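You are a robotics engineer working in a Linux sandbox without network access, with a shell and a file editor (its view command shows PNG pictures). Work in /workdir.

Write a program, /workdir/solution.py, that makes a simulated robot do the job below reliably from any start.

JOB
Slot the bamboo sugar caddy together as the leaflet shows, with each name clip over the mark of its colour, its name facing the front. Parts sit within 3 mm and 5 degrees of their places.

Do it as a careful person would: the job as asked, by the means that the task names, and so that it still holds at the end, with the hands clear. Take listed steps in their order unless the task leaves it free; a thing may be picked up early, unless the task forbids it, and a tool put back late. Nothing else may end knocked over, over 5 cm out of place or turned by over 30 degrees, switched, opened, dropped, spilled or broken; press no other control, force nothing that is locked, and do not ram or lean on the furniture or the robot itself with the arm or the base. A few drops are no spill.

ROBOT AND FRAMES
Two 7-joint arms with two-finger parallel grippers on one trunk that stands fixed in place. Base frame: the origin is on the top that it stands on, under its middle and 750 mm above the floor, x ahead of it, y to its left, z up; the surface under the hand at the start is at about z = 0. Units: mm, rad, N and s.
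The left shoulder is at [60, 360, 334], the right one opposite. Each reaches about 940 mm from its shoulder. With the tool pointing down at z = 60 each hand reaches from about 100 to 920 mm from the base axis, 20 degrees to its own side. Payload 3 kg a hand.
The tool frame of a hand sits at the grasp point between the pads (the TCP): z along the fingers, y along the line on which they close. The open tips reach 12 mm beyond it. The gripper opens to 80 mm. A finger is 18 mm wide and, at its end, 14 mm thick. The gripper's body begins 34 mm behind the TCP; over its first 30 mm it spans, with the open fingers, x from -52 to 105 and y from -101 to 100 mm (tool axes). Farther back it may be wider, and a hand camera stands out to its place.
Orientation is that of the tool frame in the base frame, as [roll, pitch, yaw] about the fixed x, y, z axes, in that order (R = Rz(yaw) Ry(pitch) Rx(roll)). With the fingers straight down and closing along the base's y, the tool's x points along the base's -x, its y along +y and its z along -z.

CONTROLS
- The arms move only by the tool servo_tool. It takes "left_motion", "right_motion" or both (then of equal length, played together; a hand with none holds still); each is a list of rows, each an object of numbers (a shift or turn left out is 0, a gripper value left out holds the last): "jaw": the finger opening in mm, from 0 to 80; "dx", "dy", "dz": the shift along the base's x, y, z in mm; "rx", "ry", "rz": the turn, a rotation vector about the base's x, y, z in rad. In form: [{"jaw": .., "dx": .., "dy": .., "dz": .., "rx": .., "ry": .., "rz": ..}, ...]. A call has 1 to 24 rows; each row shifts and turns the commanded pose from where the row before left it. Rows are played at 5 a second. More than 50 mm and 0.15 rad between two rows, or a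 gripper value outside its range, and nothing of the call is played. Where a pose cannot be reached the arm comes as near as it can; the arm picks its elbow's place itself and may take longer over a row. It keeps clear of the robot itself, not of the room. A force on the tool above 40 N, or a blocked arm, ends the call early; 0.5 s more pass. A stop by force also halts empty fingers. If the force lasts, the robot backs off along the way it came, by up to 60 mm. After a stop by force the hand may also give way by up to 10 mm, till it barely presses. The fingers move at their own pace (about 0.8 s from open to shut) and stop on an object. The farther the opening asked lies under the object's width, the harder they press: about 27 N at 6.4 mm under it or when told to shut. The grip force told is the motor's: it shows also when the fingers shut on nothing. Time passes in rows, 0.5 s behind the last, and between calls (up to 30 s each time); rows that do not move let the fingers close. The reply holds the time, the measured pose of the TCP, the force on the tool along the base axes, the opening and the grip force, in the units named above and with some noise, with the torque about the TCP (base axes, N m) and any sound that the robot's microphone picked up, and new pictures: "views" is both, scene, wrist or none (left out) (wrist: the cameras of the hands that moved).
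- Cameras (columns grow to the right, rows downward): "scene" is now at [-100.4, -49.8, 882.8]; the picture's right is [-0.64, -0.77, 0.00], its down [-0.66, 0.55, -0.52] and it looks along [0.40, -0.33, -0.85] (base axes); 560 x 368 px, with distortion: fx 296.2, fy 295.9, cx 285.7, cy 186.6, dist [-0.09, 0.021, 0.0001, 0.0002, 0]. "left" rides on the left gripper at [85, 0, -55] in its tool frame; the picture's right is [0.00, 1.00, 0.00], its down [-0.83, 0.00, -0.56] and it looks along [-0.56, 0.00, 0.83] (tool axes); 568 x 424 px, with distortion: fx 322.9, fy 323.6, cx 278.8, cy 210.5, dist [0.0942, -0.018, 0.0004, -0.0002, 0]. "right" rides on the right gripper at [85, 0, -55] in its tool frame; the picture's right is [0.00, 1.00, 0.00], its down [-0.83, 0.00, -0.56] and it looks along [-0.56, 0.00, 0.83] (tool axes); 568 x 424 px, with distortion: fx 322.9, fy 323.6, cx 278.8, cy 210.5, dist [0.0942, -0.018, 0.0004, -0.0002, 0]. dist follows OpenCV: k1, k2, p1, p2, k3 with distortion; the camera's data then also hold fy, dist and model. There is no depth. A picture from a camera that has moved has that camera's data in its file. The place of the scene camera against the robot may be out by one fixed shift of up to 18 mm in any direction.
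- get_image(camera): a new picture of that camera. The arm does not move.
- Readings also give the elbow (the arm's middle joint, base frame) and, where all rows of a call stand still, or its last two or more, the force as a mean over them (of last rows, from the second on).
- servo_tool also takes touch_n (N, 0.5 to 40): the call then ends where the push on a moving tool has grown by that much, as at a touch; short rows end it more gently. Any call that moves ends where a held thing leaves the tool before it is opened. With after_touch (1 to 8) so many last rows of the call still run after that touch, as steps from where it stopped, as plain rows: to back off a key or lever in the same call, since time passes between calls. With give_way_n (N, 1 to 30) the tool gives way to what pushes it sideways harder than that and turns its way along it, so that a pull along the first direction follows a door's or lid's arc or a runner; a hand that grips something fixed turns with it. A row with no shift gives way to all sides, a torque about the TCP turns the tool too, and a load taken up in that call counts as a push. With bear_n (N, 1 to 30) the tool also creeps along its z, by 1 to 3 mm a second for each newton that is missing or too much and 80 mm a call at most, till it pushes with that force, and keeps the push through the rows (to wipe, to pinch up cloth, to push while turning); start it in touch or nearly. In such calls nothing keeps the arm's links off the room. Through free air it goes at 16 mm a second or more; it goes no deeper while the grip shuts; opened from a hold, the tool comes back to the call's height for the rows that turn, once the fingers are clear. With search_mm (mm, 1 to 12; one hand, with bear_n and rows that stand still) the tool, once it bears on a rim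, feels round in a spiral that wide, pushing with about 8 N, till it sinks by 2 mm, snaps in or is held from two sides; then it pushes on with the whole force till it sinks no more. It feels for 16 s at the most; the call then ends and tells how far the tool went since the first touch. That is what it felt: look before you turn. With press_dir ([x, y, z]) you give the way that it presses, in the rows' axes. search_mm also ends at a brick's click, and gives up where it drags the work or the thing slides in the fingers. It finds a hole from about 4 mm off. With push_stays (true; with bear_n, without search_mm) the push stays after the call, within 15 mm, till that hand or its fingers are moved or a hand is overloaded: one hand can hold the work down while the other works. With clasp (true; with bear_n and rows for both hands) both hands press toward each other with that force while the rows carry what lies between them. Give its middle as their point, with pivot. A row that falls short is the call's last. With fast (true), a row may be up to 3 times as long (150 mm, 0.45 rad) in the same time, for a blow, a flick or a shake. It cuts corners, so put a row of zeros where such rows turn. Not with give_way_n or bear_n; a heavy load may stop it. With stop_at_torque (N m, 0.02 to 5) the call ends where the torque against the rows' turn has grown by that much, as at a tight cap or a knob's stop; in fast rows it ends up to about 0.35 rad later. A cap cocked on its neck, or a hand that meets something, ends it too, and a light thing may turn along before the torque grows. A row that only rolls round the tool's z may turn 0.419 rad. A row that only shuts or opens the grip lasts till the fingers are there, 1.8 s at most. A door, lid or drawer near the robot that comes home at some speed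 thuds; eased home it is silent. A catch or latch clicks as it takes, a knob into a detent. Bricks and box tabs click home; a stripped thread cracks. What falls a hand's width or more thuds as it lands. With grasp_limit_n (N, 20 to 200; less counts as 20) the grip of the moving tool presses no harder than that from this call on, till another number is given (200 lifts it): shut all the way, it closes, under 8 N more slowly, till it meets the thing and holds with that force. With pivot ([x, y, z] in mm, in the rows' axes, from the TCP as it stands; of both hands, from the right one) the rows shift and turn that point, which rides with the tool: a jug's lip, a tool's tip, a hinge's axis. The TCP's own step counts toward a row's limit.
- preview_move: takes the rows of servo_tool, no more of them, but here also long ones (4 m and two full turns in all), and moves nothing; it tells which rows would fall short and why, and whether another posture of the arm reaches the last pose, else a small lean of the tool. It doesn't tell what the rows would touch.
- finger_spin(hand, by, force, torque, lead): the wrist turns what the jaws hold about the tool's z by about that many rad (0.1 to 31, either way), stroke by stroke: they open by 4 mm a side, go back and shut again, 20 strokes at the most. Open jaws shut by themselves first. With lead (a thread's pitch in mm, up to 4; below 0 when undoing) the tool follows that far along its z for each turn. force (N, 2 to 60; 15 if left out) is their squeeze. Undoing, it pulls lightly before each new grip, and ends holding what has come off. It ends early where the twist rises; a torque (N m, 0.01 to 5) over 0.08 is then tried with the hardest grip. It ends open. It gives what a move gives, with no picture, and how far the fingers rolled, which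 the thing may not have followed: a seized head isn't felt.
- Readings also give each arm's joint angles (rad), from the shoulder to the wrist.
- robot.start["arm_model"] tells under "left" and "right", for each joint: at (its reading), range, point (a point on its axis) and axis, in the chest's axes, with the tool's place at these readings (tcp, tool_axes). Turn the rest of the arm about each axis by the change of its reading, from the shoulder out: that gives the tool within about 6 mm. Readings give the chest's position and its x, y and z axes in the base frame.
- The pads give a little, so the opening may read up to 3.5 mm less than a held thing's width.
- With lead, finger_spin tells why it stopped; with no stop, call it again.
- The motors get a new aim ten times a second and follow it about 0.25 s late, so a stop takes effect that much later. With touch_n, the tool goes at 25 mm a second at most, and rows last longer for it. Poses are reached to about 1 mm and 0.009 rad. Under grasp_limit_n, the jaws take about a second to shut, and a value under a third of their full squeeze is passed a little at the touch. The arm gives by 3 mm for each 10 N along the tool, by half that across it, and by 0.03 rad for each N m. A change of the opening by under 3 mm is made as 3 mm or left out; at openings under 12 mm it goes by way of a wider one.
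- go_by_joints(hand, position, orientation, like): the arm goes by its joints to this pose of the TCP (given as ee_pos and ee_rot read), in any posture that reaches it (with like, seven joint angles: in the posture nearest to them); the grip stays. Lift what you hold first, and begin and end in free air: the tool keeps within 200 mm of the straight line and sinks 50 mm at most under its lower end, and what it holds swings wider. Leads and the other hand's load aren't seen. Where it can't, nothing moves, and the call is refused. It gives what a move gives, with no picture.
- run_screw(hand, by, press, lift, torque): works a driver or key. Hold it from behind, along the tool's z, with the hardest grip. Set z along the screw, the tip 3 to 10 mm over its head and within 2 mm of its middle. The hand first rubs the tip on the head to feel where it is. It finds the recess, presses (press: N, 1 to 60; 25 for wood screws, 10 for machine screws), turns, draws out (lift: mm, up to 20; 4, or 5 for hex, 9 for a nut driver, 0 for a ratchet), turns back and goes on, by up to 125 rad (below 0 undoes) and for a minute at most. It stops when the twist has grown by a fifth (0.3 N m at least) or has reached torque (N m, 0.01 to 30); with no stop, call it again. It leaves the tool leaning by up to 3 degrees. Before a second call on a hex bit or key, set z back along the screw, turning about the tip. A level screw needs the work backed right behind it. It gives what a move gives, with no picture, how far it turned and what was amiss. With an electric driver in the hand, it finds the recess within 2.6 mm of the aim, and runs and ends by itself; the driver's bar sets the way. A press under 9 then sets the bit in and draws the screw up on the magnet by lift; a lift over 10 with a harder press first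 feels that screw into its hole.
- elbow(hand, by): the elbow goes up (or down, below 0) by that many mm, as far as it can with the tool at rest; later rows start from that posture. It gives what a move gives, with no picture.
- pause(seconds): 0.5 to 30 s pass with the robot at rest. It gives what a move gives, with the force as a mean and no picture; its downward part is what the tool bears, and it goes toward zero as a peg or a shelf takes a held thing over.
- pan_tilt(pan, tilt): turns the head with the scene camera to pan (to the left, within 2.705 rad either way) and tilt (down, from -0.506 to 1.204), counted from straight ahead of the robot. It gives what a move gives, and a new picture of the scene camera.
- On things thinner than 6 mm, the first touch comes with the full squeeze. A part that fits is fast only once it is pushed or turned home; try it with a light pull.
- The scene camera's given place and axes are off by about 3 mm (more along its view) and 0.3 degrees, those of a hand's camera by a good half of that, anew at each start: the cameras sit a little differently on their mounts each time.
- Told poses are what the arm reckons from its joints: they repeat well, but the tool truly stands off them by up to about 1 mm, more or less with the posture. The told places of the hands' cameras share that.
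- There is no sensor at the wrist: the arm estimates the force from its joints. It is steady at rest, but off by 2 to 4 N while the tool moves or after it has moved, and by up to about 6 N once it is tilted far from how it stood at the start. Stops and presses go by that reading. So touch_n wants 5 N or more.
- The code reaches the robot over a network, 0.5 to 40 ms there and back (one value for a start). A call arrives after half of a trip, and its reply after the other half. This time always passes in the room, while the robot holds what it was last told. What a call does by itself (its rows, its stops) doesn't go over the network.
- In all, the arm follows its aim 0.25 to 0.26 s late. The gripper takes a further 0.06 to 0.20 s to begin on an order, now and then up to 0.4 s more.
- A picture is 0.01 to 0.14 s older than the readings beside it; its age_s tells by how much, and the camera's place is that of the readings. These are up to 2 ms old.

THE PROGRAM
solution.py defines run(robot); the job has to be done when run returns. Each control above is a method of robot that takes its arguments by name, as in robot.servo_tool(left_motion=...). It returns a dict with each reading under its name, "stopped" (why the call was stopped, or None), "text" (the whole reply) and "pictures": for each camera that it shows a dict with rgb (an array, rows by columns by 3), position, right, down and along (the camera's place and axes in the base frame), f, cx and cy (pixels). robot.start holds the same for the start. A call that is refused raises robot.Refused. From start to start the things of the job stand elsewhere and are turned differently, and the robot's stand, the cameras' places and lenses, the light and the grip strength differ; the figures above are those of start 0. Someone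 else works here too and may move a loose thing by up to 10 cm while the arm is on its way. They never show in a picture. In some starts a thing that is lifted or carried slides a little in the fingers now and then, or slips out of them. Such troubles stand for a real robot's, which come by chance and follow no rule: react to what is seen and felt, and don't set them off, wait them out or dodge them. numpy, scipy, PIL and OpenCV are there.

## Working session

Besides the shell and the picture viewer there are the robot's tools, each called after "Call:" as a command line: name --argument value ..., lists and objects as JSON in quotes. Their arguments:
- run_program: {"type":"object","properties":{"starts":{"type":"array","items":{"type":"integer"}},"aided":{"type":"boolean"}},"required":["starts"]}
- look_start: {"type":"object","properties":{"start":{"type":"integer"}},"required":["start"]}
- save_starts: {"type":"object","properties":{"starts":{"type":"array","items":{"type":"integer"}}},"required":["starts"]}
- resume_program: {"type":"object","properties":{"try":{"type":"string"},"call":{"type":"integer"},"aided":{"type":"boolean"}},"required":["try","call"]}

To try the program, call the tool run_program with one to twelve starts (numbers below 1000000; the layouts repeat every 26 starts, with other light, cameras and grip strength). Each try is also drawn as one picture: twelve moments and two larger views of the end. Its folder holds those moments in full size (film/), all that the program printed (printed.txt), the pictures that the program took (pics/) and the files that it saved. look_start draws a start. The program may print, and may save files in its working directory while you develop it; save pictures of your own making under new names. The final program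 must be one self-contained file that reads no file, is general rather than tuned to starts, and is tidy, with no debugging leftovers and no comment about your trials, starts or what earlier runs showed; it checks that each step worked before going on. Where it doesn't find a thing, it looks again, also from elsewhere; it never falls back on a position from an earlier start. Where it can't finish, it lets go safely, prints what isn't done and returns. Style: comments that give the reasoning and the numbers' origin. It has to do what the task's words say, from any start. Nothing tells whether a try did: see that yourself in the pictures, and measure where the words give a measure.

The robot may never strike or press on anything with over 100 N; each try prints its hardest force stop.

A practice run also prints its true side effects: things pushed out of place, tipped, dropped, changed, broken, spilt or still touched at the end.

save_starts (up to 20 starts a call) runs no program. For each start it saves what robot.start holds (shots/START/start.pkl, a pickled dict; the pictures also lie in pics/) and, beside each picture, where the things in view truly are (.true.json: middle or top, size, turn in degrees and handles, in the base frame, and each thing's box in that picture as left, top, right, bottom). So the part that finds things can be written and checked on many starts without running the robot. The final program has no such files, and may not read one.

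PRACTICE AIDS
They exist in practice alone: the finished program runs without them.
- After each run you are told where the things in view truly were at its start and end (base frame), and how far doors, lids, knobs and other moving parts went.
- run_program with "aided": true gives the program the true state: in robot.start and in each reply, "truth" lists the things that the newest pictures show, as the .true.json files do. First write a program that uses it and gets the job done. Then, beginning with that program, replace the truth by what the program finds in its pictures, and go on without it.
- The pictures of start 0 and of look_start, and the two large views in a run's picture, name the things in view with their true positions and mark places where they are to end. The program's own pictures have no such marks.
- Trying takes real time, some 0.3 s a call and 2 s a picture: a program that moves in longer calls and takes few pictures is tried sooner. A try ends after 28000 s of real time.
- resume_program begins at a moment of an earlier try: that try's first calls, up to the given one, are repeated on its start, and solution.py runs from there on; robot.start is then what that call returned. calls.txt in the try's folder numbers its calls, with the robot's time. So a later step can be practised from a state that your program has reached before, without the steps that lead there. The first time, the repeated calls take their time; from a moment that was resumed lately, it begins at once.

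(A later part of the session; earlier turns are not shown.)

```bash
cd /workdir && ls && wc -l src/*.py && cat build.py && tail -n 80 runs/024_start63/log.txt | cut -c1-220
```

```text
__pycache__
build.py
devhook.py
explib.py
faults.py
kin.py
lg.sh
margins.py
mont.py
ov.py
pics
replay.py
runs
shape_p.pkl
shapefit.py
shapefit2.py
shots
solution.py
src
src_v1
src_v2
src_v3
src_v4
src_v5
start0
t1.py
t_agr.py
t_clip.py
t_dbg.py
t_own.py
t_plan.py
t_plan2.py
t_reach.py
t_s2.py
t_search.py
t_survey.py
t_track.py
t_watch.py
tab.py
vis.py
   20 src/p0_head.py
   49 src/p1_math.py
   83 src/p2_shape.py
  121 src/p3_view.py
   70 src/p4_kit.py
  174 src/p5_fit.py
  186 src/p6_reach.py
   79 src/p7_arm.py
  666 src/p8_job.py
 1448 total
import glob,sys
parts=[open(f).read().strip('\n') for f in sorted(glob.glob('/workdir/src/p*.py'))]
src='\n\n\n'.join(parts)+'\n'
if len(sys.argv)>1 and sys.argv[1]=='dev': src+='\n\n'+open('/workdir/devhook.py').read()
open('/workdir/solution.py','w').write(src)
  move [235.2 -101.8 104.9] 7 err [0.3 0.1 0.4] [0.1 0.1 0. ] F [0.5 -0.4 2.3] [0.21, 0.09, -0.08] w 15.0
  grip 0 4.8 F [-2. 0.1 2.7]
 view 39 right call 123 t 211.9
   fit high cross wall [0. -0.3 0. 0. 0. 0. ] 0.87of48 
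  move [235.2 -101.8 132.9] err [0.2 -0.1 0.1] [0.1 0.1 0. ] F [-2.2 2.1 0. ] [-0.23, -0.12, 0.11] w 4.8
  move [235.2 -101.8 276.5] err [0.2 -0.1 0.1] [0.2 0.1 0. ] F [0.2 -0.6 -1.4] [-0.06, 0.02, 0.04] w 4.8
  swing right [319.1 -335.8 275.8] [0.17, -0.57, -0.08, 2.73, -0.02, 1.4, 0.06] dq 0.01 w 4.8
  swing left [345.3 -33.7 376.2] [0.89, -0.44, 0.06, 2.59, 0.02, 0.47, -1.06] dq 0.01 w 79.9
 view 40 right call 130 t 224.8
   snap caddy base [-1. 1. 0. 0. 0. -0.]
   fit caddy base [0.2 -0.1 0.5 0. 0. 0. ] 0.65of881 agr 0.64 [325.4 -416.7 8.4] -86.6 
   fit high cross wall [0. 0.4 0. 0. 0. 0.1] 0.87of47 
 view 41 left call 131 t 224.8
   snap camera [0. 0. 0. -0.1 -0.1 0. ]
   fit camera [3.6 -4.1 0.4 -6.3 1.4 -1.3] 0.51 of 1135
   track high cross wall [-0.5 0. -0.2 0. 0.1 0. ] 0.56 [0.85, 0.51] 
  move [323. -334.9 261.9] err [0.4 0.3 -0.3] [0.1 0.1 0.1] F [0.3 0. 0.4] [-0.01, -0.07, 0.04] w 4.8
 view 42 right call 133 t 227.4
   fit caddy base [0.3 0.3 -0.1 0. 0. 0. ] 0.64of860 agr 0.62 [325.7 -417. 8.2] -86.6 
   fit high cross wall [0. -0.4 0. 0. 0. 0. ] 0.85of48 
 view 43 left call 134 t 227.4
   fit camera [3.6 -3.8 0.8 -5.6 1.8 -0.3] 0.51 of 1086
   track high cross wall [0.2 0. 0. 0. -0.1 0. ] 0.53 [0.84, 0.47] 
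  move [323.3 -334.8 258.9] err [0. 0. 0.] [0.1 0. 0.1] F [-1.7 0.5 0.2] [-0.07, -0.23, 0.09] w 4.8
  move [323.3 -334.8 228.9] 15 err [-0.1 0.2 0.2] [0.1 0. 0.1] F [0. 1. 0.9] [0.07, -0.25, 0.16] w 4.8
  move [325.7 -334.7 228.9] 15 err [-0.6 -0.1 0. ] [0.1 0.1 0.1] F [0.2 0.3 -0.1] [0.04, -0.13, 0.14] w 4.8
  move [322.4 -334.9 223.9] 15 err [-0.1 -0.7 0.5] [-0.1 0.2 0.1] F [-0.8 1. 0.6] [-0.04, -0.04, 0.18] w 4.8
  move [321.2 -334.9 221.9] 15 err [0.4 0. 0. ] [-0.1 0.1 0. ] F [1.2 -0.2 1.1] [0.07, -0.04, 0.06] w 4.8
 view 44 left call 140 t 237.1
   fit camera [3.6 -3.7 0.6 -5.6 1.6 0.7] 0.50 of 783
   track high cross wall [-0.3 0.5 0.3 0. 0. -0.1] 0.66 [0.66] 
  move [321.2 -334.9 142.9] 15 err [0. -0.6 0.7] [-0.1 0.1 0. ] F [1.1 1.4 -0.3] [0.05, 0.05, 0.25] w 4.8
  ENTER True
  grip 14.8 15.0 F [1.4 1.4 0.4]
  move [321.2 -334.9 182.9] err [-0.4 -0.4 1.2] [-0.1 0.1 0. ] F [0.7 0.5 -1.5] [0.14, 0.13, 0.05] w 15.0
 view 45 right call 144 t 245.3
   fit caddy base [-0.4 -0.1 0. 0. 0. 0. ] 0.72of823 agr 0.66 [325.5 -416.6 8.2] -86.6 
 view 46 left call 145 t 245.3
   fit camera [3.4 -3.2 -0.2 -4.2 1.8 -0.2] 0.51 of 1121
   track high cross wall [0.9 0.3 -0.3 0.2 0.1 -0.1] 0.69 [0.94, 0.58] off 1.2
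  move [321.2 -334.9 199.1] err [0. -0.5 1.1] [-0.1 0.1 0. ] F [0.4 0.7 -0.8] [0.18, -0.07, 0.07] w 15.0
== plan middle cross wall cost 3.0 fuss 1.4 short 30 [0. 0. 67.] lean 24 w 5.0 1.8s
  swing right [315.6 -100.9 251. ] [0.94, -0.25, -0.03, 2.54, -0.28, 1.21, -0.51] dq 0.02 w 15.0
 view 47 right call 150 t 255.5
   fit wall holder [0.4 -0.4 0.2 0. 0. 0. ] 0.85of581 agr 0.75 [350.5 -101.7 8. ] 0.2 
  move [315.5 -101.8 125. ] err [-0.1 0. -0.1] [0. 0.1 0. ] F [-2.4 0.8 1.4] [-0.04, -0.15, 0.19] w 15.0
 view 48 right call 152 t 257.5
   fit wall holder [-0.3 0.1 0.1 0. 0. 0. ] 0.88of244 agr 0.60 [350.3 -101.6 8.1] 0.2 
   fit middle cross wall [0. 0. 0. 0. 0. -0.] 0.84of80 
   track middle cross wall [0. 0. 0. 0. 0. -0.] 0.83 [0.83] 
  move [315.2 -101.7 80.1] 7 err [0.1 0.4 0.2] [0. 0.1 0.1] F [-2.2 0.6 1.8] [0.07, -0.13, 0.17] w 15.0
  grip 0 4.8 F [-2.4 0.5 2.1]
 view 49 right call 155 t 261.8
   fit middle cross wall [0. -0.5 0. 0. 0. -0.1] 0.89of50 
  move [315.2 -101.7 108.1] err [0.5 -0.2 0. ] [0. 0.1 0.1] F [0.7 0. -0.9] [0.05, 0.07, -0.13] w 4.8
  move [315.2 -101.7 251.6] err [0.6 -0.2 -0.5] [0. 0.1 0.1] F [-0.1 1.2 0.3] [-0.12, -0.03, 0.03] w 4.8
   STOP stopped (right hand): the held thing left the tool; the commanded pose is now the measured one call 158
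  TROUBLE the arm was stopped on its way: stopped (right hand): the held thing left the tool; the commanded pose is now the measured one
  TROUBLE it has slipped from the fingers
== seek
  swing right [331.4 -520.7 240.7] [-0.08, -0.68, -0.52, 2.89, -0.39, 0.91, -1.87] dq 0.01 w 0.0
 view 50 right call 161 t 271.0
   fit caddy base [0.2 0. 0.1 0. 0. 0. ] 0.60of1368 agr 0.45 [325.6 -416.8 8.3] -86.6 
   track middle cross wall [-0.2 0.6 1.1 -0.5 0. -0.1] 0.19 [0.19] off 1.8
  swing right [418.2 -100.5 229.4] [0.6, -0.16, 0.02, 2.54, 0.01, 0.77, -2.53] dq 0.01 w 0.0
 view 51 right call 164 t 275.3
   fit wall holder [0. -0.2 0. 0. 0. 0. ] 0.60of785 agr 0.45 [350.2 -101.7 8.1] 0.2 
   track middle cross wall [0.1 -0.3 13.6 -0.3 0. 0. ] 0.28 [0.31] 
  swing right [325.8 -414.6 264.2] [-0.81, -0.75, 0.37, 2.86, 0.61, 1.32, 0.69] dq 0.03 w 0.0
 view 52 right call 167 t 282.5
   snap caddy base [0. -1. 0. 0. 0. -0.]
   fit caddy base [0.1 0.2 0. 0. 0. 0. ] 0.61of1317 agr 0.52 [324.8 -417. 8.3] -86.6 
   track middle cross wall [1.9 -0.1 28.1 0.1 -3.3 0. ] 0.04 [0.04] off 34.8
  swing right [312.4 -101.9 253. ] [0.6, -0.26, 0.08, 2.54, 0.29, 1.22, 0.51] dq 0.01 w 0.0
 view 53 right call 170 t 287.8
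   snap wall holder [0. -1. 0. 0. 0. -0.]
   fit wall holder [0.3 0.4 -0.3 0. 0. -0.1] 0.57of506 agr 0.52 [350.6 -102.4 7.8] 0.1 
   track middle cross wall [4.1 0.4 20.9 0.3 2.1 0. ] 0.13 [0.14] 
== let_go
  move [312.8 -101.9 303. ] err [-0.1 -0.2 0.2] [0. -0.1 0.1] F [0.5 0.1 -0.3] [-0.06, -0.01, 0.12] w 0.0
```

```bash
cd /workdir && cat src/p0_head.py src/p1*.py src/p2*.py
```

```text
"""Slots the bamboo sugar caddy together in the leaflet's order: the three fins, the high, the middle
and the low cross wall, the header sign, and the four name clips, each over the mark of its colour.

Every thing is known as a rigid shape. It is found, and followed from then on, by laying that shape's
edges on the edges in the hand cameras' pictures. The right arm does the work; the left one lends its
camera, which shows from the side how a part hangs in the right hand. Each part is measured before it
is gripped, after it is lifted, over its slots and after it is let go, and a step that fails is redone.

Lengths are in mm, and a pose is a 4 x 4 matrix.
"""

import collections
import itertools
import math

import cv2
import numpy as np
from numpy.linalg import inv, norm
from scipy.spatial.transform import Rotation


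# ---------------------------------------------------------------- poses

def rot(axis, angle):
    """Rotation matrix (or a stack of them) about axis 0, 1 or 2."""
    angle = np.asarray(angle, float)
    i, j = (axis + 1) % 3, (axis + 2) % 3
    R = np.zeros(angle.shape + (3, 3))
    R[..., axis, axis] = 1
    R[..., i, i] = R[..., j, j] = np.cos(angle)
    R[..., j, i] = np.sin(angle)
    R[..., i, j] = -R[..., j, i]
    return R


def pose(at=(0, 0, 0), R=np.eye(3)):
    T = np.eye(4)
    T[:3, :3], T[:3, 3] = R, at
    return T


def flat(x, y, z=0.0, deg=0.0):
    """An upright pose, turned by deg about the vertical."""
    return pose((x, y, z), rot(2, math.radians(deg)))


def nudge(v):
    """The pose of a shift v[:3] and a rotation vector v[3:]."""
    return pose(v[:3], Rotation.from_rotvec(v[3:]).as_matrix())


def apart(A, B):
    """Shift and rotation vector that lead from pose A to pose B, in A's axes."""
    D = inv(A) @ B
    return np.r_[D[:3, 3], Rotation.from_matrix(D[:3, :3]).as_rotvec()]


def apply(T, points):
    return points @ T[:3, :3].T + T[:3, 3]


def heading(T):
    """The direction of a pose's x axis, seen from above, in degrees."""
    return math.degrees(math.atan2(T[1, 0], T[0, 0]))


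def raised(T, dz):
    return flat(0, 0, dz) @ T


# ---------------------------------------------------------------- shapes

class Slab:
    """An outline in the x-z plane (anticlockwise), extruded along y, then put at `at`."""

    CELL = 0.25  # mm per cell of the raster that answers "is this point inside?"

    def __init__(self, outline, thick, at=np.eye(4), holes=()):
        self.outline, self.half, self.at = np.array(outline, float), thick / 2, at
        self.holes = [np.array(h, float)[::-1] for h in holes]
        self.lo, self.hi = self.outline.min(0), self.outline.max(0)
        raster = np.zeros(((self.hi - self.lo) / self.CELL).astype(int)[::-1] + 2, np.uint8)
        cv2.fillPoly(raster, [np.round((o - self.lo) / self.CELL).astype(np.int32)
                              for o in [self.outline] + self.holes], 1)
        # Shrunk by half a millimetre, so that a slab does not hide its own edges.
        self.raster = cv2.erode(raster, np.ones((5, 5), np.uint8), borderValue=0) > 0

    def edges(self, step):
        """Points along all edges: rows of [point, tangent, normal of either face]."""
        rows = []
        for ring in [self.outline] + self.holes:
            ring = np.insert(ring, 1, 0.0, axis=1)
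            ways = np.roll(ring, -1, 0) - ring
            lengths = norm(ways, axis=1)
            ways /= lengths[:, None]
            outs = np.stack([ways[:, 2], 0 * lengths, -ways[:, 0]], 1)
            across = np.array([0.0, 1, 0])
            for i, (p, way, out, length) in enumerate(zip(ring, ways, outs, lengths)):
                if length > 4:  # shorter edges drown in the blur of their neighbours
                    for s in self._spread(length, step):
                        for side in (-across, across):
                            rows.append([p + s * way + self.half * side, way, out, side])
                if out @ outs[i - 1] < 0.8 and min(length, lengths[i - 1]) > 4:
                    for s in self._spread(2 * self.half, step):
                        rows.append([p + (s - self.half) * across, across, out, outs[i - 1]])
        rows = np.array(rows) @ self.at[:3, :3].T
        rows[:, 0] += self.at[:3, 3]
        return rows

    @staticmethod
    def _spread(length, step):
        n = max(1, int(length / step + 0.37))
        return (np.arange(n) + 0.5) * length / n

    def hides(self, T, eye, points):
        """Which of the points this slab, on a body at T, hides from the eye."""
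        back = inv(T @ self.at)
        a = apply(back, points)
        d = apply(back, eye) - a
        d[np.abs(d) < 1e-9] = 1e-9
        t0 = (np.array([self.lo[0], 0.4 - self.half, self.lo[1]]) - a) / d
        t1 = (np.array([self.hi[0], self.half - 0.4, self.hi[1]]) - a) / d
        enter = np.maximum(np.minimum(t0, t1).max(1), 0)
        leave = np.minimum(np.maximum(t0, t1).min(1), 1)
        hit = np.flatnonzero(enter < leave)
        t = enter[hit, None] + (leave - enter)[hit, None] * np.linspace(0.02, 0.98, 9)
        xz = a[hit, None, ::2] + t[..., None] * d[hit, None, ::2]
        cell = np.round((xz - self.lo) / self.CELL).astype(int)
        hidden = np.zeros(len(points), bool)
        hidden[hit] = self.raster[cell[..., 1], cell[..., 0]].any(1)
        return hidden


class Shape:
    """A rigid body of slabs."""

    def __init__(self, *slabs, step=4.0):
        self.slabs = slabs
        self.edges = np.concatenate([s.edges(step) for s in slabs])
        self.points = self.edges[:, 0]


def box(x0, x1, z0, z1):
    return [(x0, z0), (x1, z0), (x1, z1), (x0, z1)]


def slot(x, mouth, root, half=2.9, bevel=2.5):
    """Outline points, in anticlockwise order, of one of the kit's slots: 5.8 wide, with a bevelled mouth."""
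    s = 1 if root > mouth else -1
    return [(x - s * (half + bevel), mouth), (x - s * half, mouth + s * bevel), (x - s * half, root),
            (x + s * half, root), (x + s * half, mouth + s * bevel), (x + s * (half + bevel), mouth)]
```

```bash
cd /workdir && cat src/p3*.py src/p4*.py src/p5*.py
```

```text
# ---------------------------------------------------------------- seeing

CELL = 3.0   # mm per cell of the search grid
WAYS = 12    # edge directions told apart in the search


class View:
    """One picture with its camera; `mount.at` corrects the told place of the camera."""

    def __init__(self, picture, mount, blinds=()):
        axes = np.array([picture["right"], picture["down"], picture["along"]], float).T
        self.told = pose(picture["position"], Rotation.from_matrix(axes).as_matrix())
        self.mount = mount
        self.f = np.array([picture["f"], picture.get("fy", picture["f"])])
        self.centre = np.array([picture["cx"], picture["cy"]])
        self.dist = np.array(picture.get("dist", np.zeros(5)), float)
        self.rgb = np.asarray(picture["rgb"], np.float32)
        self.size = np.array(self.rgb.shape[1::-1])
        self.blinds = list(blinds)  # (shape, pose) of what stands before the lens
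        self.smooth = cv2.GaussianBlur(self.rgb, (0, 0), 0.8)
        self.slope = [cv2.Sobel(self.smooth, cv2.CV_32F, *d, scale=1 / 8) for d in ((1, 0), (0, 1))]
        # Edges are judged against the local brightness, so dark wood counts like pale wood.
        grey = cv2.GaussianBlur(self.rgb.mean(2), (0, 0), 3)
        self.level = grey + 0.25 * grey.mean()

    @property
    def cam(self):
        return self.told @ self.mount.at

    def project(self, points):
        c = apply(inv(self.cam), points)
        xy = np.clip(c[..., :2] / np.maximum(c[..., 2:], 1e-3), -2, 2)
        x, y = xy[..., 0], xy[..., 1]
        r2 = x * x + y * y
        k1, k2, p1, p2, k3 = self.dist
        near = np.minimum(r2, 2)  # the lens polynomial folds back far outside the picture
        gain = 1 + near * (k1 + near * (k2 + near * k3))
        return np.stack([x * gain + 2 * p1 * x * y + p2 * (r2 + 2 * x * x),
                         y * gain + p1 * (r2 + 2 * y * y) + 2 * p2 * x * y], -1) * self.f + self.centre

    def inside(self, uv, border=4):
        return np.all((uv > border) & (uv < self.size - 1 - border), -1)

    def open_to(self, points, bodies):
        """Which points are in the picture and behind none of the (shape, pose) bodies."""
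        free = self.inside(self.project(points))
        for shape, T in list(bodies) + self.blinds:
            for slab in shape.slabs:
                free[free] = ~slab.hides(T, self.cam[:3, 3], points[free])
        return free

    def visible(self, edges, bodies):
        """Which edge points (base frame) can be seen, on an edge that is not seen end on."""
        to_eye = self.cam[:3, 3] - edges[:, 0]
        to_eye /= norm(to_eye, axis=1)[:, None]
        along, face_a, face_b = np.einsum("nkj,nj->kn", edges[:, 1:], to_eye)
        seen = (np.maximum(face_a, face_b) > 0.03) & (np.abs(along) < 0.96)
        seen[seen] = self.open_to(edges[seen, 0], bodies)
        return seen

    def trace(self, edges):
        """Pixels of edge points, and the unit vectors along and across the edge there."""
        uv = self.project(edges[:, 0])
        along = self.project(edges[:, 0] + edges[:, 1]) - uv
        along /= norm(along, axis=1, keepdims=True) + 1e-9
        return uv, along, along[:, ::-1] * (1, -1)

    def sway(self, edges, T):
        """Pixels by which edge points move across their edges, per mm and rad of the frame T."""
        uv, _, across = self.trace(edges)
        moved = self.project(edges[:, :1] + 0.1 * T[:3, :3].T) - uv[:, None]
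        per_mm = np.einsum("nij,nj->ni", moved, across) / 0.1
        return np.c_[per_mm, np.cross(apply(inv(T), edges[:, 0]), per_mm)]

    @staticmethod
    def sample(image, uv):
        uv = uv.astype(np.float32)
        return cv2.remap(image, uv[..., 0], uv[..., 1], cv2.INTER_LINEAR, borderMode=cv2.BORDER_REPLICATE)

    def crossings(self, edges, reach):
        """Every half pixel across each edge point: how much of an edge lies there, and just where."""
        uv, along, across = self.trace(edges)
        offsets = np.arange(-reach - 0.5, reach + 0.6, 0.5)
        line = uv[:, None] + offsets[:, None] * across[:, None]
        gx, gy = (sum(self.sample(s, line + k * along[:, None]) for k in (-1.5, 0, 1.5)) / 3 for s in self.slope)
        normal = norm(gx * across[:, None, :1] + gy * across[:, None, 1:], axis=2)
        astray = norm(gx * along[:, None, :1] + gy * along[:, None, 1:], axis=2)
        left, mid, right = normal[:, :-2], normal[:, 1:-1], normal[:, 2:]
        contrast = np.maximum(mid - 1.5 * astray[:, 1:-1], 0) / self.sample(self.level, uv[:, None])
        # Weight: a half at a slope of 4 % of the brightness per pixel, well above the grain.
        weight = ((mid >= left) & (mid > right)) * contrast ** 2 / (contrast ** 2 + 0.04 ** 2)
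        peak = np.clip(0.25 * (left - right) / np.minimum(left - 2 * mid + right, -1e-6), -0.25, 0.25)
        return weight, offsets[1:-1] + peak

    def misses(self, edges, reach):
        """How many pixels each edge point lies off the nearest good edge, and that edge's weight."""
        weight, offset = self.crossings(edges, reach)
        best = np.arange(len(edges)), np.argmax(weight * np.exp(-0.5 * (offset / (0.6 * reach)) ** 2), 1)
        return offset[best], weight[best]

    def echoes(self, xs, ys, z):
        """For each direction, a map (0 to 100) of the picture's edges as if they lay at height z."""
        uv = self.project(np.stack(np.broadcast_arrays(xs[:, None], ys, z), -1))
        plan = self.sample(self.smooth, uv) / self.sample(self.level, uv)[..., None]
        gx, gy = np.gradient(plan, axis=(0, 1))
        maps = []
        for angle in np.arange(WAYS) * math.pi / WAYS:
            c, s = math.cos(angle), math.sin(angle)
            contrast = np.maximum(norm(gy * c - gx * s, axis=2) - 2 * norm(gx * c + gy * s, axis=2), 0)
            echo = 100 * self.inside(uv) * contrast ** 2 / (contrast ** 2 + 0.06 ** 2)
            maps.append(cv2.dilate(echo.astype(np.uint8), np.ones((2, 2), np.uint8)))
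        return np.array(maps)


def placed(edges, T):
    """The edge rows of a body that stands at T."""
    out = edges @ T[:3, :3].T
    out[:, 0] += T[:3, 3]
    return out



# ---------------------------------------------------------------- the kit
# The sizes were measured with the hand camera. A part's x runs along it, y through it and
# z up. The caddy's x points to its front, and its origin lies under its middle.

PLATE = 5.0                  # thickness of fins, walls and sign
FLOOR = 16.0                 # height of the caddy's floor
BOARD = 8.0                  # height of the grey board that everything stands on
FIN_PLACES = (-58, 0, 58)    # y of the floor slots
BAYS = (-87, -29, 29, 87)    # y of the four compartments and of their colour marks
SIGN_ROOT = 129.0            # height of the roots of the sign's slots in the sides
FRONT = 97.0                 # x of the face that bears the marks


def block(length, width, height, holes=()):
    """A slab that lies flat on z = 0."""
    lying = pose((0, 0, height / 2), rot(0, -math.pi / 2))
    return Slab(box(-length / 2, length / 2, -width / 2, width / 2), height, lying, holes)


def base_shape():
    """The floor with two holes for each fin, and the two stepped sides, slotted at the back for the sign."""
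    holes = [box(x - 15.75, x + 15.75, y - 3.1, y + 3.1) for x in (-42, 42) for y in FIN_PLACES]
    side = [(-97, FLOOR), (97, FLOOR), (97, 66), (69, 66), (-55.5, 116), (-67, 151),
            *slot(-82, 151, SIGN_ROOT), (-97, 151)]
    return Shape(block(194, 242, FLOOR, holes), *[Slab(side, PLATE, flat(0, y)) for y in (-118.5, 118.5)])


def fin_shape():
    """Two tabs below, and above three steps, each slotted half way down for a cross wall."""
    tab = [(-15, 0), (-15, -9), (-13, -11), (13, -11), (15, -9), (15, 0)]
    return Shape(Slab([(-95, 0), *[(x + u, z) for x in (-42, 42) for u, z in tab], (95, 0), (95, 50),
                       *slot(82, 50, 25), (68.5, 50), (14, 75), *slot(0, 75, 37.5), (-14, 75),
                       (-69, 100), *slot(-82, 100, 50), (-95, 100)], PLATE))


def wall_shape(height):
    """Slotted half way up for each fin."""
    slots = [p for x in FIN_PLACES for p in slot(x, 0, height / 2)]
    return Shape(Slab([(-112, 0), *slots, (112, 0), (115, 3), (115, height), (-115, height), (-115, 3)], PLATE))


def sign_shape():
    """Notched below for the two sides."""
    return Shape(Slab([(-131, 0), *slot(-118.5, 0, 12), *slot(118.5, 0, 12), (131, 0), (131, 46),
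                       (123, 54), (-123, 54), (-131, 46)], PLATE))


def clip_shape():
    """A U that rests on an edge at z = 0. The long leg, at -y, bears the name."""
    profile = [(-5.75, -15), (-2.8, -13), (-2.8, 0), (2.8, 0), (2.8, -22), (5.75, -24), (5.75, 5), (-5.75, 5)]
    return Shape(Slab(profile, 40, flat(0, 0, 0, -90)), step=2.5)


class Thing:
    """A body at the pose `at` on another one, or in the robot's base frame."""

    def __init__(self, name, shape=None, on=None, at=np.eye(4)):
        self.name, self.shape, self.on, self.at = name, shape, on, at

    @property
    def T(self):
        return self.at if self.on is None else self.on.T @ self.at

    def rides_on(self, other):
        return self is other or (self.on is not None and self.on.rides_on(other))

    def hand_over(self, on):
        self.at, self.on = inv(on.T) @ self.T, on


# ---------------------------------------------------------------- finding things
# How far a fit may move a thing (one sigma; mm along and rad about the thing's own axes).

ANYWHERE = (30, 30, 1.5, 1e-4, 1e-4, 0.3)      # it stands upright on the board
ON_BOARD = (30, 30, 0.1, 1e-4, 1e-4, 0.3)      # the same, with the board's height taken as known
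NEARBY = (3, 3, 1.5, 1e-4, 1e-4, 0.03)         # the same, once it has been snapped to its edges
NUDGED = (12, 12, 0, 0, 0, 0.035)              # spans that cover the coarse search's grid
SLID = (4, 0, 6, 0, 0.12, 0)                   # spans in which a part that has slid is sought
MOUNT = (1.5, 1.5, 3, 0.004, 0.004, 0.004)     # a hand camera's told place is off by about this


class Scene:
    """The things whose places are known, and how to match them with pictures."""

    def __init__(self):
        self.things = []

    def bodies(self):
        return [(t.shape, t.T) for t in self.things]

    def riders(self, *carriers):
        return [t for t in self.things if any(t.rides_on(c) for c in carriers)]

    def hidden(self, eye, points):
        """The share of the points that something hides from the eye."""
        return np.any([slab.hides(T, eye, points) for shape, T in self.bodies() for slab in shape.slabs], 0).mean()

    def sightings(self, views, things, free=()):
        """For each view that shows any of the things: it, their visible edges, and how many pixels
        these move per mm and rad of each free thing (six columns for each; a camera may be one)."""
        edges = np.concatenate([placed(t.shape.edges, t.T) for t in things])
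        owner = np.repeat(np.arange(len(things)), [len(t.shape.edges) for t in things])
        for view in views:
            seen = view.visible(edges, self.bodies())
            if seen.any():
                sways = [-view.sway(edges[seen], view.cam) if t is view.mount else
                         view.sway(edges[seen], t.T) * np.array([o.rides_on(t) for o in things])[owner[seen], None]
                         for t in free]
                yield view, edges[seen], np.hstack(sways) if free else None

    def snap(self, views, thing, spans, things=None):
        """Tries all moves of the thing within the spans (mm and rad, own axes) and takes the best.

        A plate's two edges look alike, so a fit that starts a few pixels off may settle on the wrong one.
        """
        things = things or self.riders(thing)
        points = np.concatenate([apply(t.T, t.shape.points) for t in things])
        frame = next((view.cam for view in views if view.mount is thing), thing.T)
        # A step of the grid moves no point by more than a millimetre.
        unit = np.repeat([1, 1 / norm(points - frame[:3, 3], axis=1).max()], 3)
        steps = np.array(list(itertools.product(*[range(-n, n + 1) for n in np.ceil(spans / unit).astype(int)])))
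        grid, score = (steps * unit).astype(np.float32), -0.15 * norm(steps, axis=1)
        for view, edges, sway in self.sightings(views, things, [thing]):
            reach = min(int((np.abs(sway) @ spans).max()) + 2, 80)
            weight, _ = view.crossings(edges, reach)
            # Each edge is widened to about a step either way.
            wide = 2 * max(1, round(np.median(norm(sway[:, :3], axis=1)))) + 1
            weight = cv2.blur(cv2.dilate(weight, np.ones((1, wide), np.uint8)), (wide, 1))
            cells = np.clip(2 * (sway.astype(np.float32) @ grid.T + reach) + 0.5, 0, 4 * reach).astype(np.int16)
            score += np.take_along_axis(weight, cells, 1).sum(0)
        thing.at = thing.at @ nudge(grid[score.argmax()])

    def fit(self, views, free, reaches=(4, 3, 2, 2), things=None):
        """Moves the free things ({thing: sigmas}) till the edges lie on those in the pictures."""
        before = [t.at for t in free]
        stiffness = np.concatenate(list(free.values())) ** -2.0
        for reach in reaches:
            rows = [(sway, *view.misses(edges, reach))
                    for view, edges, sway in self.sightings(views, things or self.riders(*free), free)]
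            if not rows:
                return
            J, miss, weight = map(np.concatenate, zip(*rows))
            drift = np.concatenate([apart(at, t.at) for at, t in zip(before, free)])
            step = np.zeros(len(drift))
            for _ in range(5):
                # Neighbouring points share their errors, so each counts for a half at most.
                w = 0.5 * weight / (1 + (3 * (miss - J @ step) / reach) ** 2)
                step = np.linalg.solve(J.T @ (J * w[:, None]) + np.diag(stiffness),
                                       J.T @ (w * miss) - stiffness * drift)
            for t, v in zip(free, step.reshape(-1, 6)):
                t.at = t.at @ nudge(v)

    def support(self, views, things):
        """How many of the things' visible edge points lie on an edge, and how many there are."""
        hits = count = 0
        for view, edges, _ in self.sightings(views, things):
            miss, weight = view.misses(edges, 3)
            hits += weight @ np.exp(-0.5 * miss ** 2)
            count += len(miss)
        return hits, count

    def share(self, views, thing):
        """The share of edge points that lie on an edge, of the thing and all that rides on it."""
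        hits, count = self.support(views, self.riders(thing))
        return hits / (count + 1)

    def track(self, views, thing, sigmas, heights, spans=SLID):
        """Measures a part that has most likely stayed put, but may have slid in its own plane to about one
        of the heights. Returns the share of its edge points that lie on an edge."""
        before, results = thing.at, []
        for height in (None, *heights):
            thing.at = before @ flat(0, 0, height or 0)
            if height is not None:
                self.snap(views, thing, spans)
            self.fit(views, {thing: sigmas})
            # A search always finds a little more by chance, so it has to win by a tenth.
            results.append((self.share(views, thing) * (1 if height is None else 0.9), thing.at))
        share, thing.at = max(results, key=lambda r: r[0])
        return share

    def agreement(self, views, thing):
        """The share of edge points that lie on an edge, of those that fix x or those that fix y.

        The worse of the two counts: a plate that has slid along itself still matches in most of its length.
        """
        hits, count = np.full(2, 4.0), np.full(2, 8.0)
        for view, edges, sway in self.sightings(views, self.riders(thing), [thing]):
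            miss, weight = view.misses(edges, 3)
            share = sway[:, :2] ** 2
            share /= share.sum(1, keepdims=True) + 1e-9
            hits += weight * np.exp(-0.5 * miss ** 2) @ share
            count += share.sum(0)
        return (hits / count).min()

    def guesses(self, views, thing, middle, spread, number=10):
        """Upright poses, within `spread` (x, y) of `middle`, where the thing's top edges find echoes."""
        edges = np.concatenate([placed(t.shape.edges, inv(thing.T) @ t.T) for t in self.riders(thing)])
        edges = edges[(edges[:, 2:, 2].max(1) > 0.99)][::4]
        levels, level_of = np.unique(np.round(edges[:, 0, 2]), return_inverse=True)
        rim = int(norm(edges[:, 0, :2], axis=1).max() / CELL) + 1
        nx, ny = (2 * np.array(spread) / CELL).astype(int)
        xs, ys = (m - s + CELL * np.arange(-rim, n + rim) for m, s, n in zip(middle, spread, (nx, ny)))
        echoes = [np.max([v.echoes(xs, ys, BOARD + z) for v in views], 0) for z in levels]
        found = []
        # Turned by half a step of 3 degrees, a point 130 mm out is still within its cell's blur.
        for deg in range(-180, 180, 3):
            turned = placed(edges, flat(0, 0, 0, deg))
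            cells = np.round(turned[:, 0, :2] / CELL).astype(int) + rim
            ways = np.round(np.arctan2(turned[:, 1, 1], turned[:, 1, 0]) / math.pi * WAYS).astype(int) % WAYS
            score = np.zeros((nx, ny), np.uint16)
            for (i, j), way, level in zip(cells, ways, level_of):
                score += echoes[level][way, i:i + nx, j:j + ny]
            for _ in range(3):
                i, j = np.unravel_index(score.argmax(), score.shape)
                found.append((int(score[i, j]), flat(xs[i + rim], ys[j + rim], BOARD, deg)))
                score[max(i - 4, 0):i + 5, max(j - 4, 0):j + 5] = 0
        best = []
        for _, T in sorted(found, key=lambda f: -f[0]):
            if len(best) < number and all(norm(apart(T, B) / (12, 12, 1, 1, 1, 0.2)) > 1 for B in best):
                best.append(T)
        return best

    def choose(self, views, things, options):
        """Gives the things those poses, of several sets, with which they explain the pictures best."""
        def merit(poses):
            for thing, at in zip(things, poses):
                thing.at = at
            hits, count = self.support(views, self.riders(*things))
            # A fifth of the points find some edge by chance; only hits beyond that count.
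            return hits - 0.2 * count

        merit(max(options, key=merit))

    def search(self, views, thing, middle, spread):
        """Finds the thing, with all that rides on it, within `spread` (x, y) of `middle`."""
        options = []
        for T in self.guesses(views, thing, middle, spread):
            thing.at = T
            self.snap(views, thing, NUDGED)
            self.fit(views, {thing: ANYWHERE})
            options.append([thing.at])
        self.choose(views, [thing], options)
```

```bash
cd /workdir && cat src/p6*.py src/p7*.py
```

```text
# ---------------------------------------------------------------- the arms' reach
# Links and ranges are those of robot.start["arm_model"], with every joint turned back to zero.
# They are the right arm's; with the same readings the left arm stands as its mirror image.

SHOULDER = np.array([60.0, -360, 334])
UPPER, FORE, PALM = np.array([[82.5, 0, 316], [-82.5, 0, 384], [-88, 0, 207]])
RANGES = np.array([(-2.862, 2.862), (-1.728, 1.728), (-2.862, 2.862), (0.105, 3.037),
                   (-2.862, 2.862), (-0.576, 3.124), (-3.648, 2.077)])
DOWN = np.diag([-1.0, 1, -1])       # fingers down, the camera on the side of -x
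MIRROR = np.diag([1.0, -1, 1, 1])
KNUCKLES = np.array([(0, -65, -70), (0, 65, -70), (70, 0, -65.0)])   # balls of 45 mm radius here fill the hand


def chain(q):
    """For postures q: the tool's poses, and a point on and the direction of each joint's axis."""
    shape = q.shape[:-1]
    R, at = np.broadcast_to(np.eye(3), shape + (3, 3)), np.broadcast_to(SHOULDER, shape + (3,))
    points, axes = [], []
    for i, link in enumerate((None, None, UPPER, FORE, None, PALM, None)):
        axis = 1 if i % 2 else 2
        points.append(at)
        axes.append(R[..., axis])
        R = R @ rot(axis, q[..., i])
        at = at if link is None else at + R @ link
    T = np.zeros(shape + (4, 4))
    T[..., :3, :3], T[..., :3, 3], T[..., 3, 3] = R, at, 1
    return T, np.stack(points, -2), np.stack(axes, -2)


def postures(T):
    """The postures that reach the pose T. With the last joint given, the others follow in closed form."""
    q7 = np.linspace(*RANGES[6], 191)
    R6 = T[:3, :3] @ rot(2, -q7)
    wrist = T[:3, 3] - R6 @ PALM - SHOULDER
    a, b = norm(UPPER), norm(FORE)
    with np.errstate(invalid="ignore"):
        q4 = np.arccos(((wrist ** 2).sum(1) - a * a - b * b) / (2 * a * b))
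        q4 += math.atan2(UPPER[0], UPPER[2]) - math.atan2(FORE[0], FORE[2])
        in4, in6 = rot(1, -q4) @ UPPER + FORE, np.einsum("nji,nj->ni", R6, wrist)
        roll = np.arcsin(-in6[:, 1] / in4[:, 0])
    found = []
    for q5 in (roll, np.sign(roll) * math.pi - roll):
        q6 = np.arctan2(in4[:, 0] * np.cos(q5), in4[:, 2]) - np.arctan2(in6[:, 0], in6[:, 2])
        q6 = (q6 + 2) % math.tau - 2
        R3 = R6 @ rot(1, -q6) @ rot(2, -q5) @ rot(1, -q4)
        for s in (1, -1):
            q1, q3 = np.arctan2(s * R3[:, 1, 2], s * R3[:, 0, 2]), np.arctan2(s * R3[:, 2, 1], -s * R3[:, 2, 0])
            found.append(np.stack([q1, s * np.arccos(np.clip(R3[:, 2, 2], -1, 1)), q3, q4, q5, q6, q7], 1))
    Q = np.concatenate(found)
    return Q[np.all((Q > RANGES[:, 0]) & (Q < RANGES[:, 1]), 1)]


def rear_room(points, axes, rear):
    """How far the elbow's housing, a drum 220 long and 140 across, keeps ahead of x = rear."""
    along = np.abs(axes[..., 3, 0])
    return points[..., 3, 0] - 110 * along - 70 * np.sqrt(np.maximum(1 - along ** 2, 0)) - rear


def own_room(tool, axes, riders):
    """How far points that ride with the tool keep off the arm's own shoulder.

    That is a drum 260 long and 114 across, its rims rounded by 20, on a column 120 across.
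    """
    p = riders @ tool[..., :3, :3].swapaxes(-1, -2) + tool[..., None, :3, 3] - SHOULDER
    along = np.abs(p @ axes[..., 1, :, None])[..., 0]
    across = np.sqrt(np.maximum((p ** 2).sum(-1) - along ** 2, 0))
    drum = np.hypot(np.maximum(along - 110, 0), np.maximum(across - 37, 0)) - 20
    foot = np.hypot(norm(p[..., :2], axis=-1), np.maximum(p[..., 2], 0)) - 60
    return np.minimum(drum, foot).min(-1)


def strain(Q, rear, load=np.zeros((1, 3))):
    """Under 1 for an easy posture, about 10 for one past bearing.

    Easy: no joint near its end, the elbow up, ahead of `rear` and off the neck, the hand and its
    load (points in the tool's axes) off the arm's own shoulder, and the arm hardly twisted.
    """
    spare = np.minimum(Q - RANGES[:, 0], RANGES[:, 1] - Q)
    tool, points, axes = chain(Q)
    elbow = points[..., 3, :]
    # The arm itself keeps its hand off the shoulder, but it does not know of the load.
    lacks = [*np.moveaxis((0.2 - spare) / 0.055, -1, 0), (15 - rear_room(points, axes, rear)) / 8,
             (65 - own_room(tool, axes, KNUCKLES)) / 8, (25 - own_room(tool, axes, load)) / 5,
             (540 - elbow[..., 2]) / 60, (230 - norm(elbow[..., :2], axis=-1)) / 30]
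    return (np.maximum(lacks, 0) ** 2).sum(0) + 0.6 * (Q[..., 2] ** 2 + Q[..., 4] ** 2)


def skeleton(q):
    """Points along the middle of the arm and hand; no part of them is over 70 mm from one."""
    tool, points, _ = chain(q)
    bones = np.concatenate([points[[0, 3, 5]], apply(tool, np.array([(0, 0, -207), (0, 0, 0.0)]))])
    return np.concatenate([*np.linspace(bones[:-1], bones[1:], 8), apply(tool, KNUCKLES)])


def column(T, rise, rear, load):
    """The easiest way to move straight between T and `rise` above it: its strain and top posture.

    The servo spreads a move over the joints with the least turning, so that is what is followed here.
    """
    Q = postures(T)
    if not len(Q):
        return math.inf, None
    Q = Q[np.argsort(strain(Q, rear, load))[:24]]
    worst, steps = strain(Q, rear, load), int(rise / 20) + 1
    for _ in range(steps):
        tool, points, axes = chain(Q)
        J = np.concatenate([np.cross(axes, tool[:, None, :3, 3] - points), axes], 2).swapaxes(1, 2)
        Q = Q + np.linalg.pinv(J)[..., 2] * rise / steps
        worst = np.maximum(worst, strain(Q, rear, load))
    best = worst.argmin()
    above = postures(raised(T, rise))
    if not len(above):
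        return math.inf, None
    return worst[best], above[norm(above - Q[best], axis=1).argmin()]


# ---------------------------------------------------------------- room for the hand
# Boxes round the hand, in the tool's axes, as the other hand's camera shows it: low and high corner.

TIP = 12.0   # the fingertips reach this far beyond the TCP
HOUSING = np.array([[(-20, -102, -44), (20, 102, -34)], [(-32, -104, -105), (32, 104, -44)],   # body
                    [(-52, -18, -85), (-28, 18, -45)],                                         # connector
                    [(75, -14, -82), (110, 14, -48)], [(20, -8, -95), (80, 8, -58)],           # camera, strut
                    [(-55, -55, -270), (55, 55, -105)]], float)                                # wrist
FINGER = Shape(Slab([(5, -7), (10, -22), (10, -36), (28, -36), (28, -24), (16, -5), (16, 13.5), (0, 13.5), (0, -7)],
                    23, flat(0, 0, 0, 90)))
HAND = Shape(*[Slab(box(lo[0], hi[0], lo[2], hi[2]), hi[1] - lo[1]) for lo, hi in HOUSING])


def finger_boxes(opening):
    y = opening / 2
    right = np.array([[(-9.5, y, -6), (9.5, y + 14, TIP)], [(-11, y, -34), (11, y + 26, -6)]])
    return np.concatenate([right, right * (1, -1, 1)])


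def gap(T, boxes, points):
    """The least distance between the points and the boxes of a body at T."""
    local = apply(inv(T), points)[:, None]
    lo, hi = boxes.min(1), boxes.max(1)
    return math.sqrt((np.maximum(np.maximum(lo - local, local - hi), 0) ** 2).sum(2).min())


def corners(boxes):
    return np.array([c for b in boxes for c in itertools.product(*b.T)])


class Bulk:
    """The hand with its fingers at that opening and with the part that it holds, if any."""

    def __init__(self, opening, part):
        self.lumps = [(np.eye(4), np.concatenate([HOUSING, finger_boxes(opening)]))]
        self.load = np.zeros((1, 3))
        if part:
            self.lumps.append((part.at, part.bounds[None]))
            self.load = apply(part.at, part.rim)
        self.corners = np.concatenate([apply(at, corners(boxes)) for at, boxes in self.lumps])

    def gap(self, T, points):
        return min(gap(T @ at, boxes, points) for at, boxes in self.lumps)


def route(start, end, bulk, obstacles, rear):
    """Postures by which the hand gets from one posture to another."""
    def room(q):
        tool, points, axes = chain(q)
        low = apply(tool, bulk.corners)
        # The arm's own foot stands under the shoulder, and the leaflet in line with it.
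        return (bulk.gap(tool, obstacles) - 28, rear_room(points, axes, rear), own_room(tool, axes, bulk.load) - 35,
                low[:, 0].min() - 150, norm(low[:, :2] - SHOULDER[:2], axis=1).min() - 170)

    # On the way there may be 8 mm less room than is wanted, or than there is at either end.
    allowed = np.minimum(np.minimum(room(start), room(end)), 0) - 8
    out = np.array([0, 0.3, 0, -0.45, 0, 0.15, 0])   # stretches the arm out, and up a little, at the same tilt
    ways = [[]]
    for k in (1, 2):
        ways += [[(start + end) / 2 + k * out], [start + k * out, end + k * out]]
    lacks = []
    for way in ways:
        stops = np.array([start, *way, end])
        path = np.concatenate([np.linspace(a, b, 16) for a, b in zip(stops, stops[1:])])
        lacks.append(np.maximum(allowed - np.min([room(q) for q in path], 0), 0).sum())
        if lacks[-1] == 0:
            break
    return [*ways[np.argmin(lacks)], end]


# ---------------------------------------------------------------- driving the arms

class Trouble(Exception):
    """A step did not work out."""


class Arm:
    """One arm. Rows shift the commanded pose, so that (`aim`) is kept beside the measured one."""

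    def __init__(self, robot, side):
        self.robot, self.side = robot, side
        self.hand, self.camera = Thing("hand"), Thing("camera")
        self.read(robot.start)
        self.aim = self.hand.at

    def read(self, reply):
        turn = Rotation.from_euler("xyz", reply[f"{self.side}_ee_rot"]).as_matrix()
        self.hand.at = pose(reply[f"{self.side}_ee_pos"], turn)
        self.q = np.array(reply[f"{self.side}_joint angles"], float)
        self.width = reply[f"{self.side}_gripper_width"]
        self.stopped = reply.get("stopped")
        if self.stopped:
            self.aim = self.hand.at

    def play(self, rows, **options):
        self.read(self.robot.servo_tool(**{f"{self.side}_motion": rows}, **options))

    def move(self, *poses, step=40.0, jaw=None, touch=None):
        """Goes straight from pose to pose, `step` mm a row. False if something stopped it on the way."""
        rows = []
        for T in poses:
            shift = T[:3, 3] - self.aim[:3, 3]
            turn = Rotation.from_matrix(T[:3, :3] @ self.aim[:3, :3].T).as_rotvec()
            # A turn counts by the way of a point 130 mm out, such as a wall's end.
            count = int(max(norm(shift) / step, norm(turn) / min(step / 130, 0.12))) + 1
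            row = dict(zip(("dx", "dy", "dz", "rx", "ry", "rz"), (np.r_[shift, turn] / count).tolist()))
            rows += [row if jaw is None else {**row, "jaw": float(jaw)}] * count
            self.aim = T
        # Two still rows let the arm catch up with its aim, so the readings suit a picture.
        rows += [{}] * 2
        for i in range(0, len(rows), 24):
            self.play(rows[i:i + 24], **({"touch_n": touch} if touch else {}))
            if self.stopped:
                return False
        return True

    def swing(self, q, splits=2):
        """Goes by the joints to the posture q. A swing that is refused is tried in halves."""
        T = chain(q)[0] if self.side == "right" else MIRROR @ chain(q)[0] @ MIRROR
        try:
            reply = self.robot.go_by_joints(
                hand=self.side, position=T[:3, 3].tolist(), like=q.tolist(),
                orientation=Rotation.from_matrix(T[:3, :3]).as_euler("xyz").tolist())
        except self.robot.Refused as refusal:
            if not splits:
                raise Trouble(f"the arm finds no way: {refusal}") from None
            self.swing((self.q + q) / 2, splits - 1)
            return self.swing(q, splits - 1)
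        self.aim = T
        self.read(reply)
        if self.stopped:
            raise Trouble(f"the arm was stopped on its way: {self.stopped}")

    def grip(self, opening):
        self.play([{"jaw": float(opening)}, {}, {}])

    def rest(self):
        self.read(self.robot.pause(seconds=0.5))

    def fingers(self):
        """The fingers as (shape, pose); the pads give by 0.7 mm each."""
        return [(FINGER, self.hand.T @ flat(0, 0, 0, deg) @ flat(0, self.width / 2 - 0.7)) for deg in (0, 180)]

    def view(self, other=None):
        """A picture of the hand's camera, in which the other arm's hand may stand."""
        blinds = self.fingers() + ([(HAND, other.hand.T), *other.fingers()] if other else [])
        return View(self.robot.get_image(camera=self.side)["pictures"][self.side], self.camera, blinds)
```

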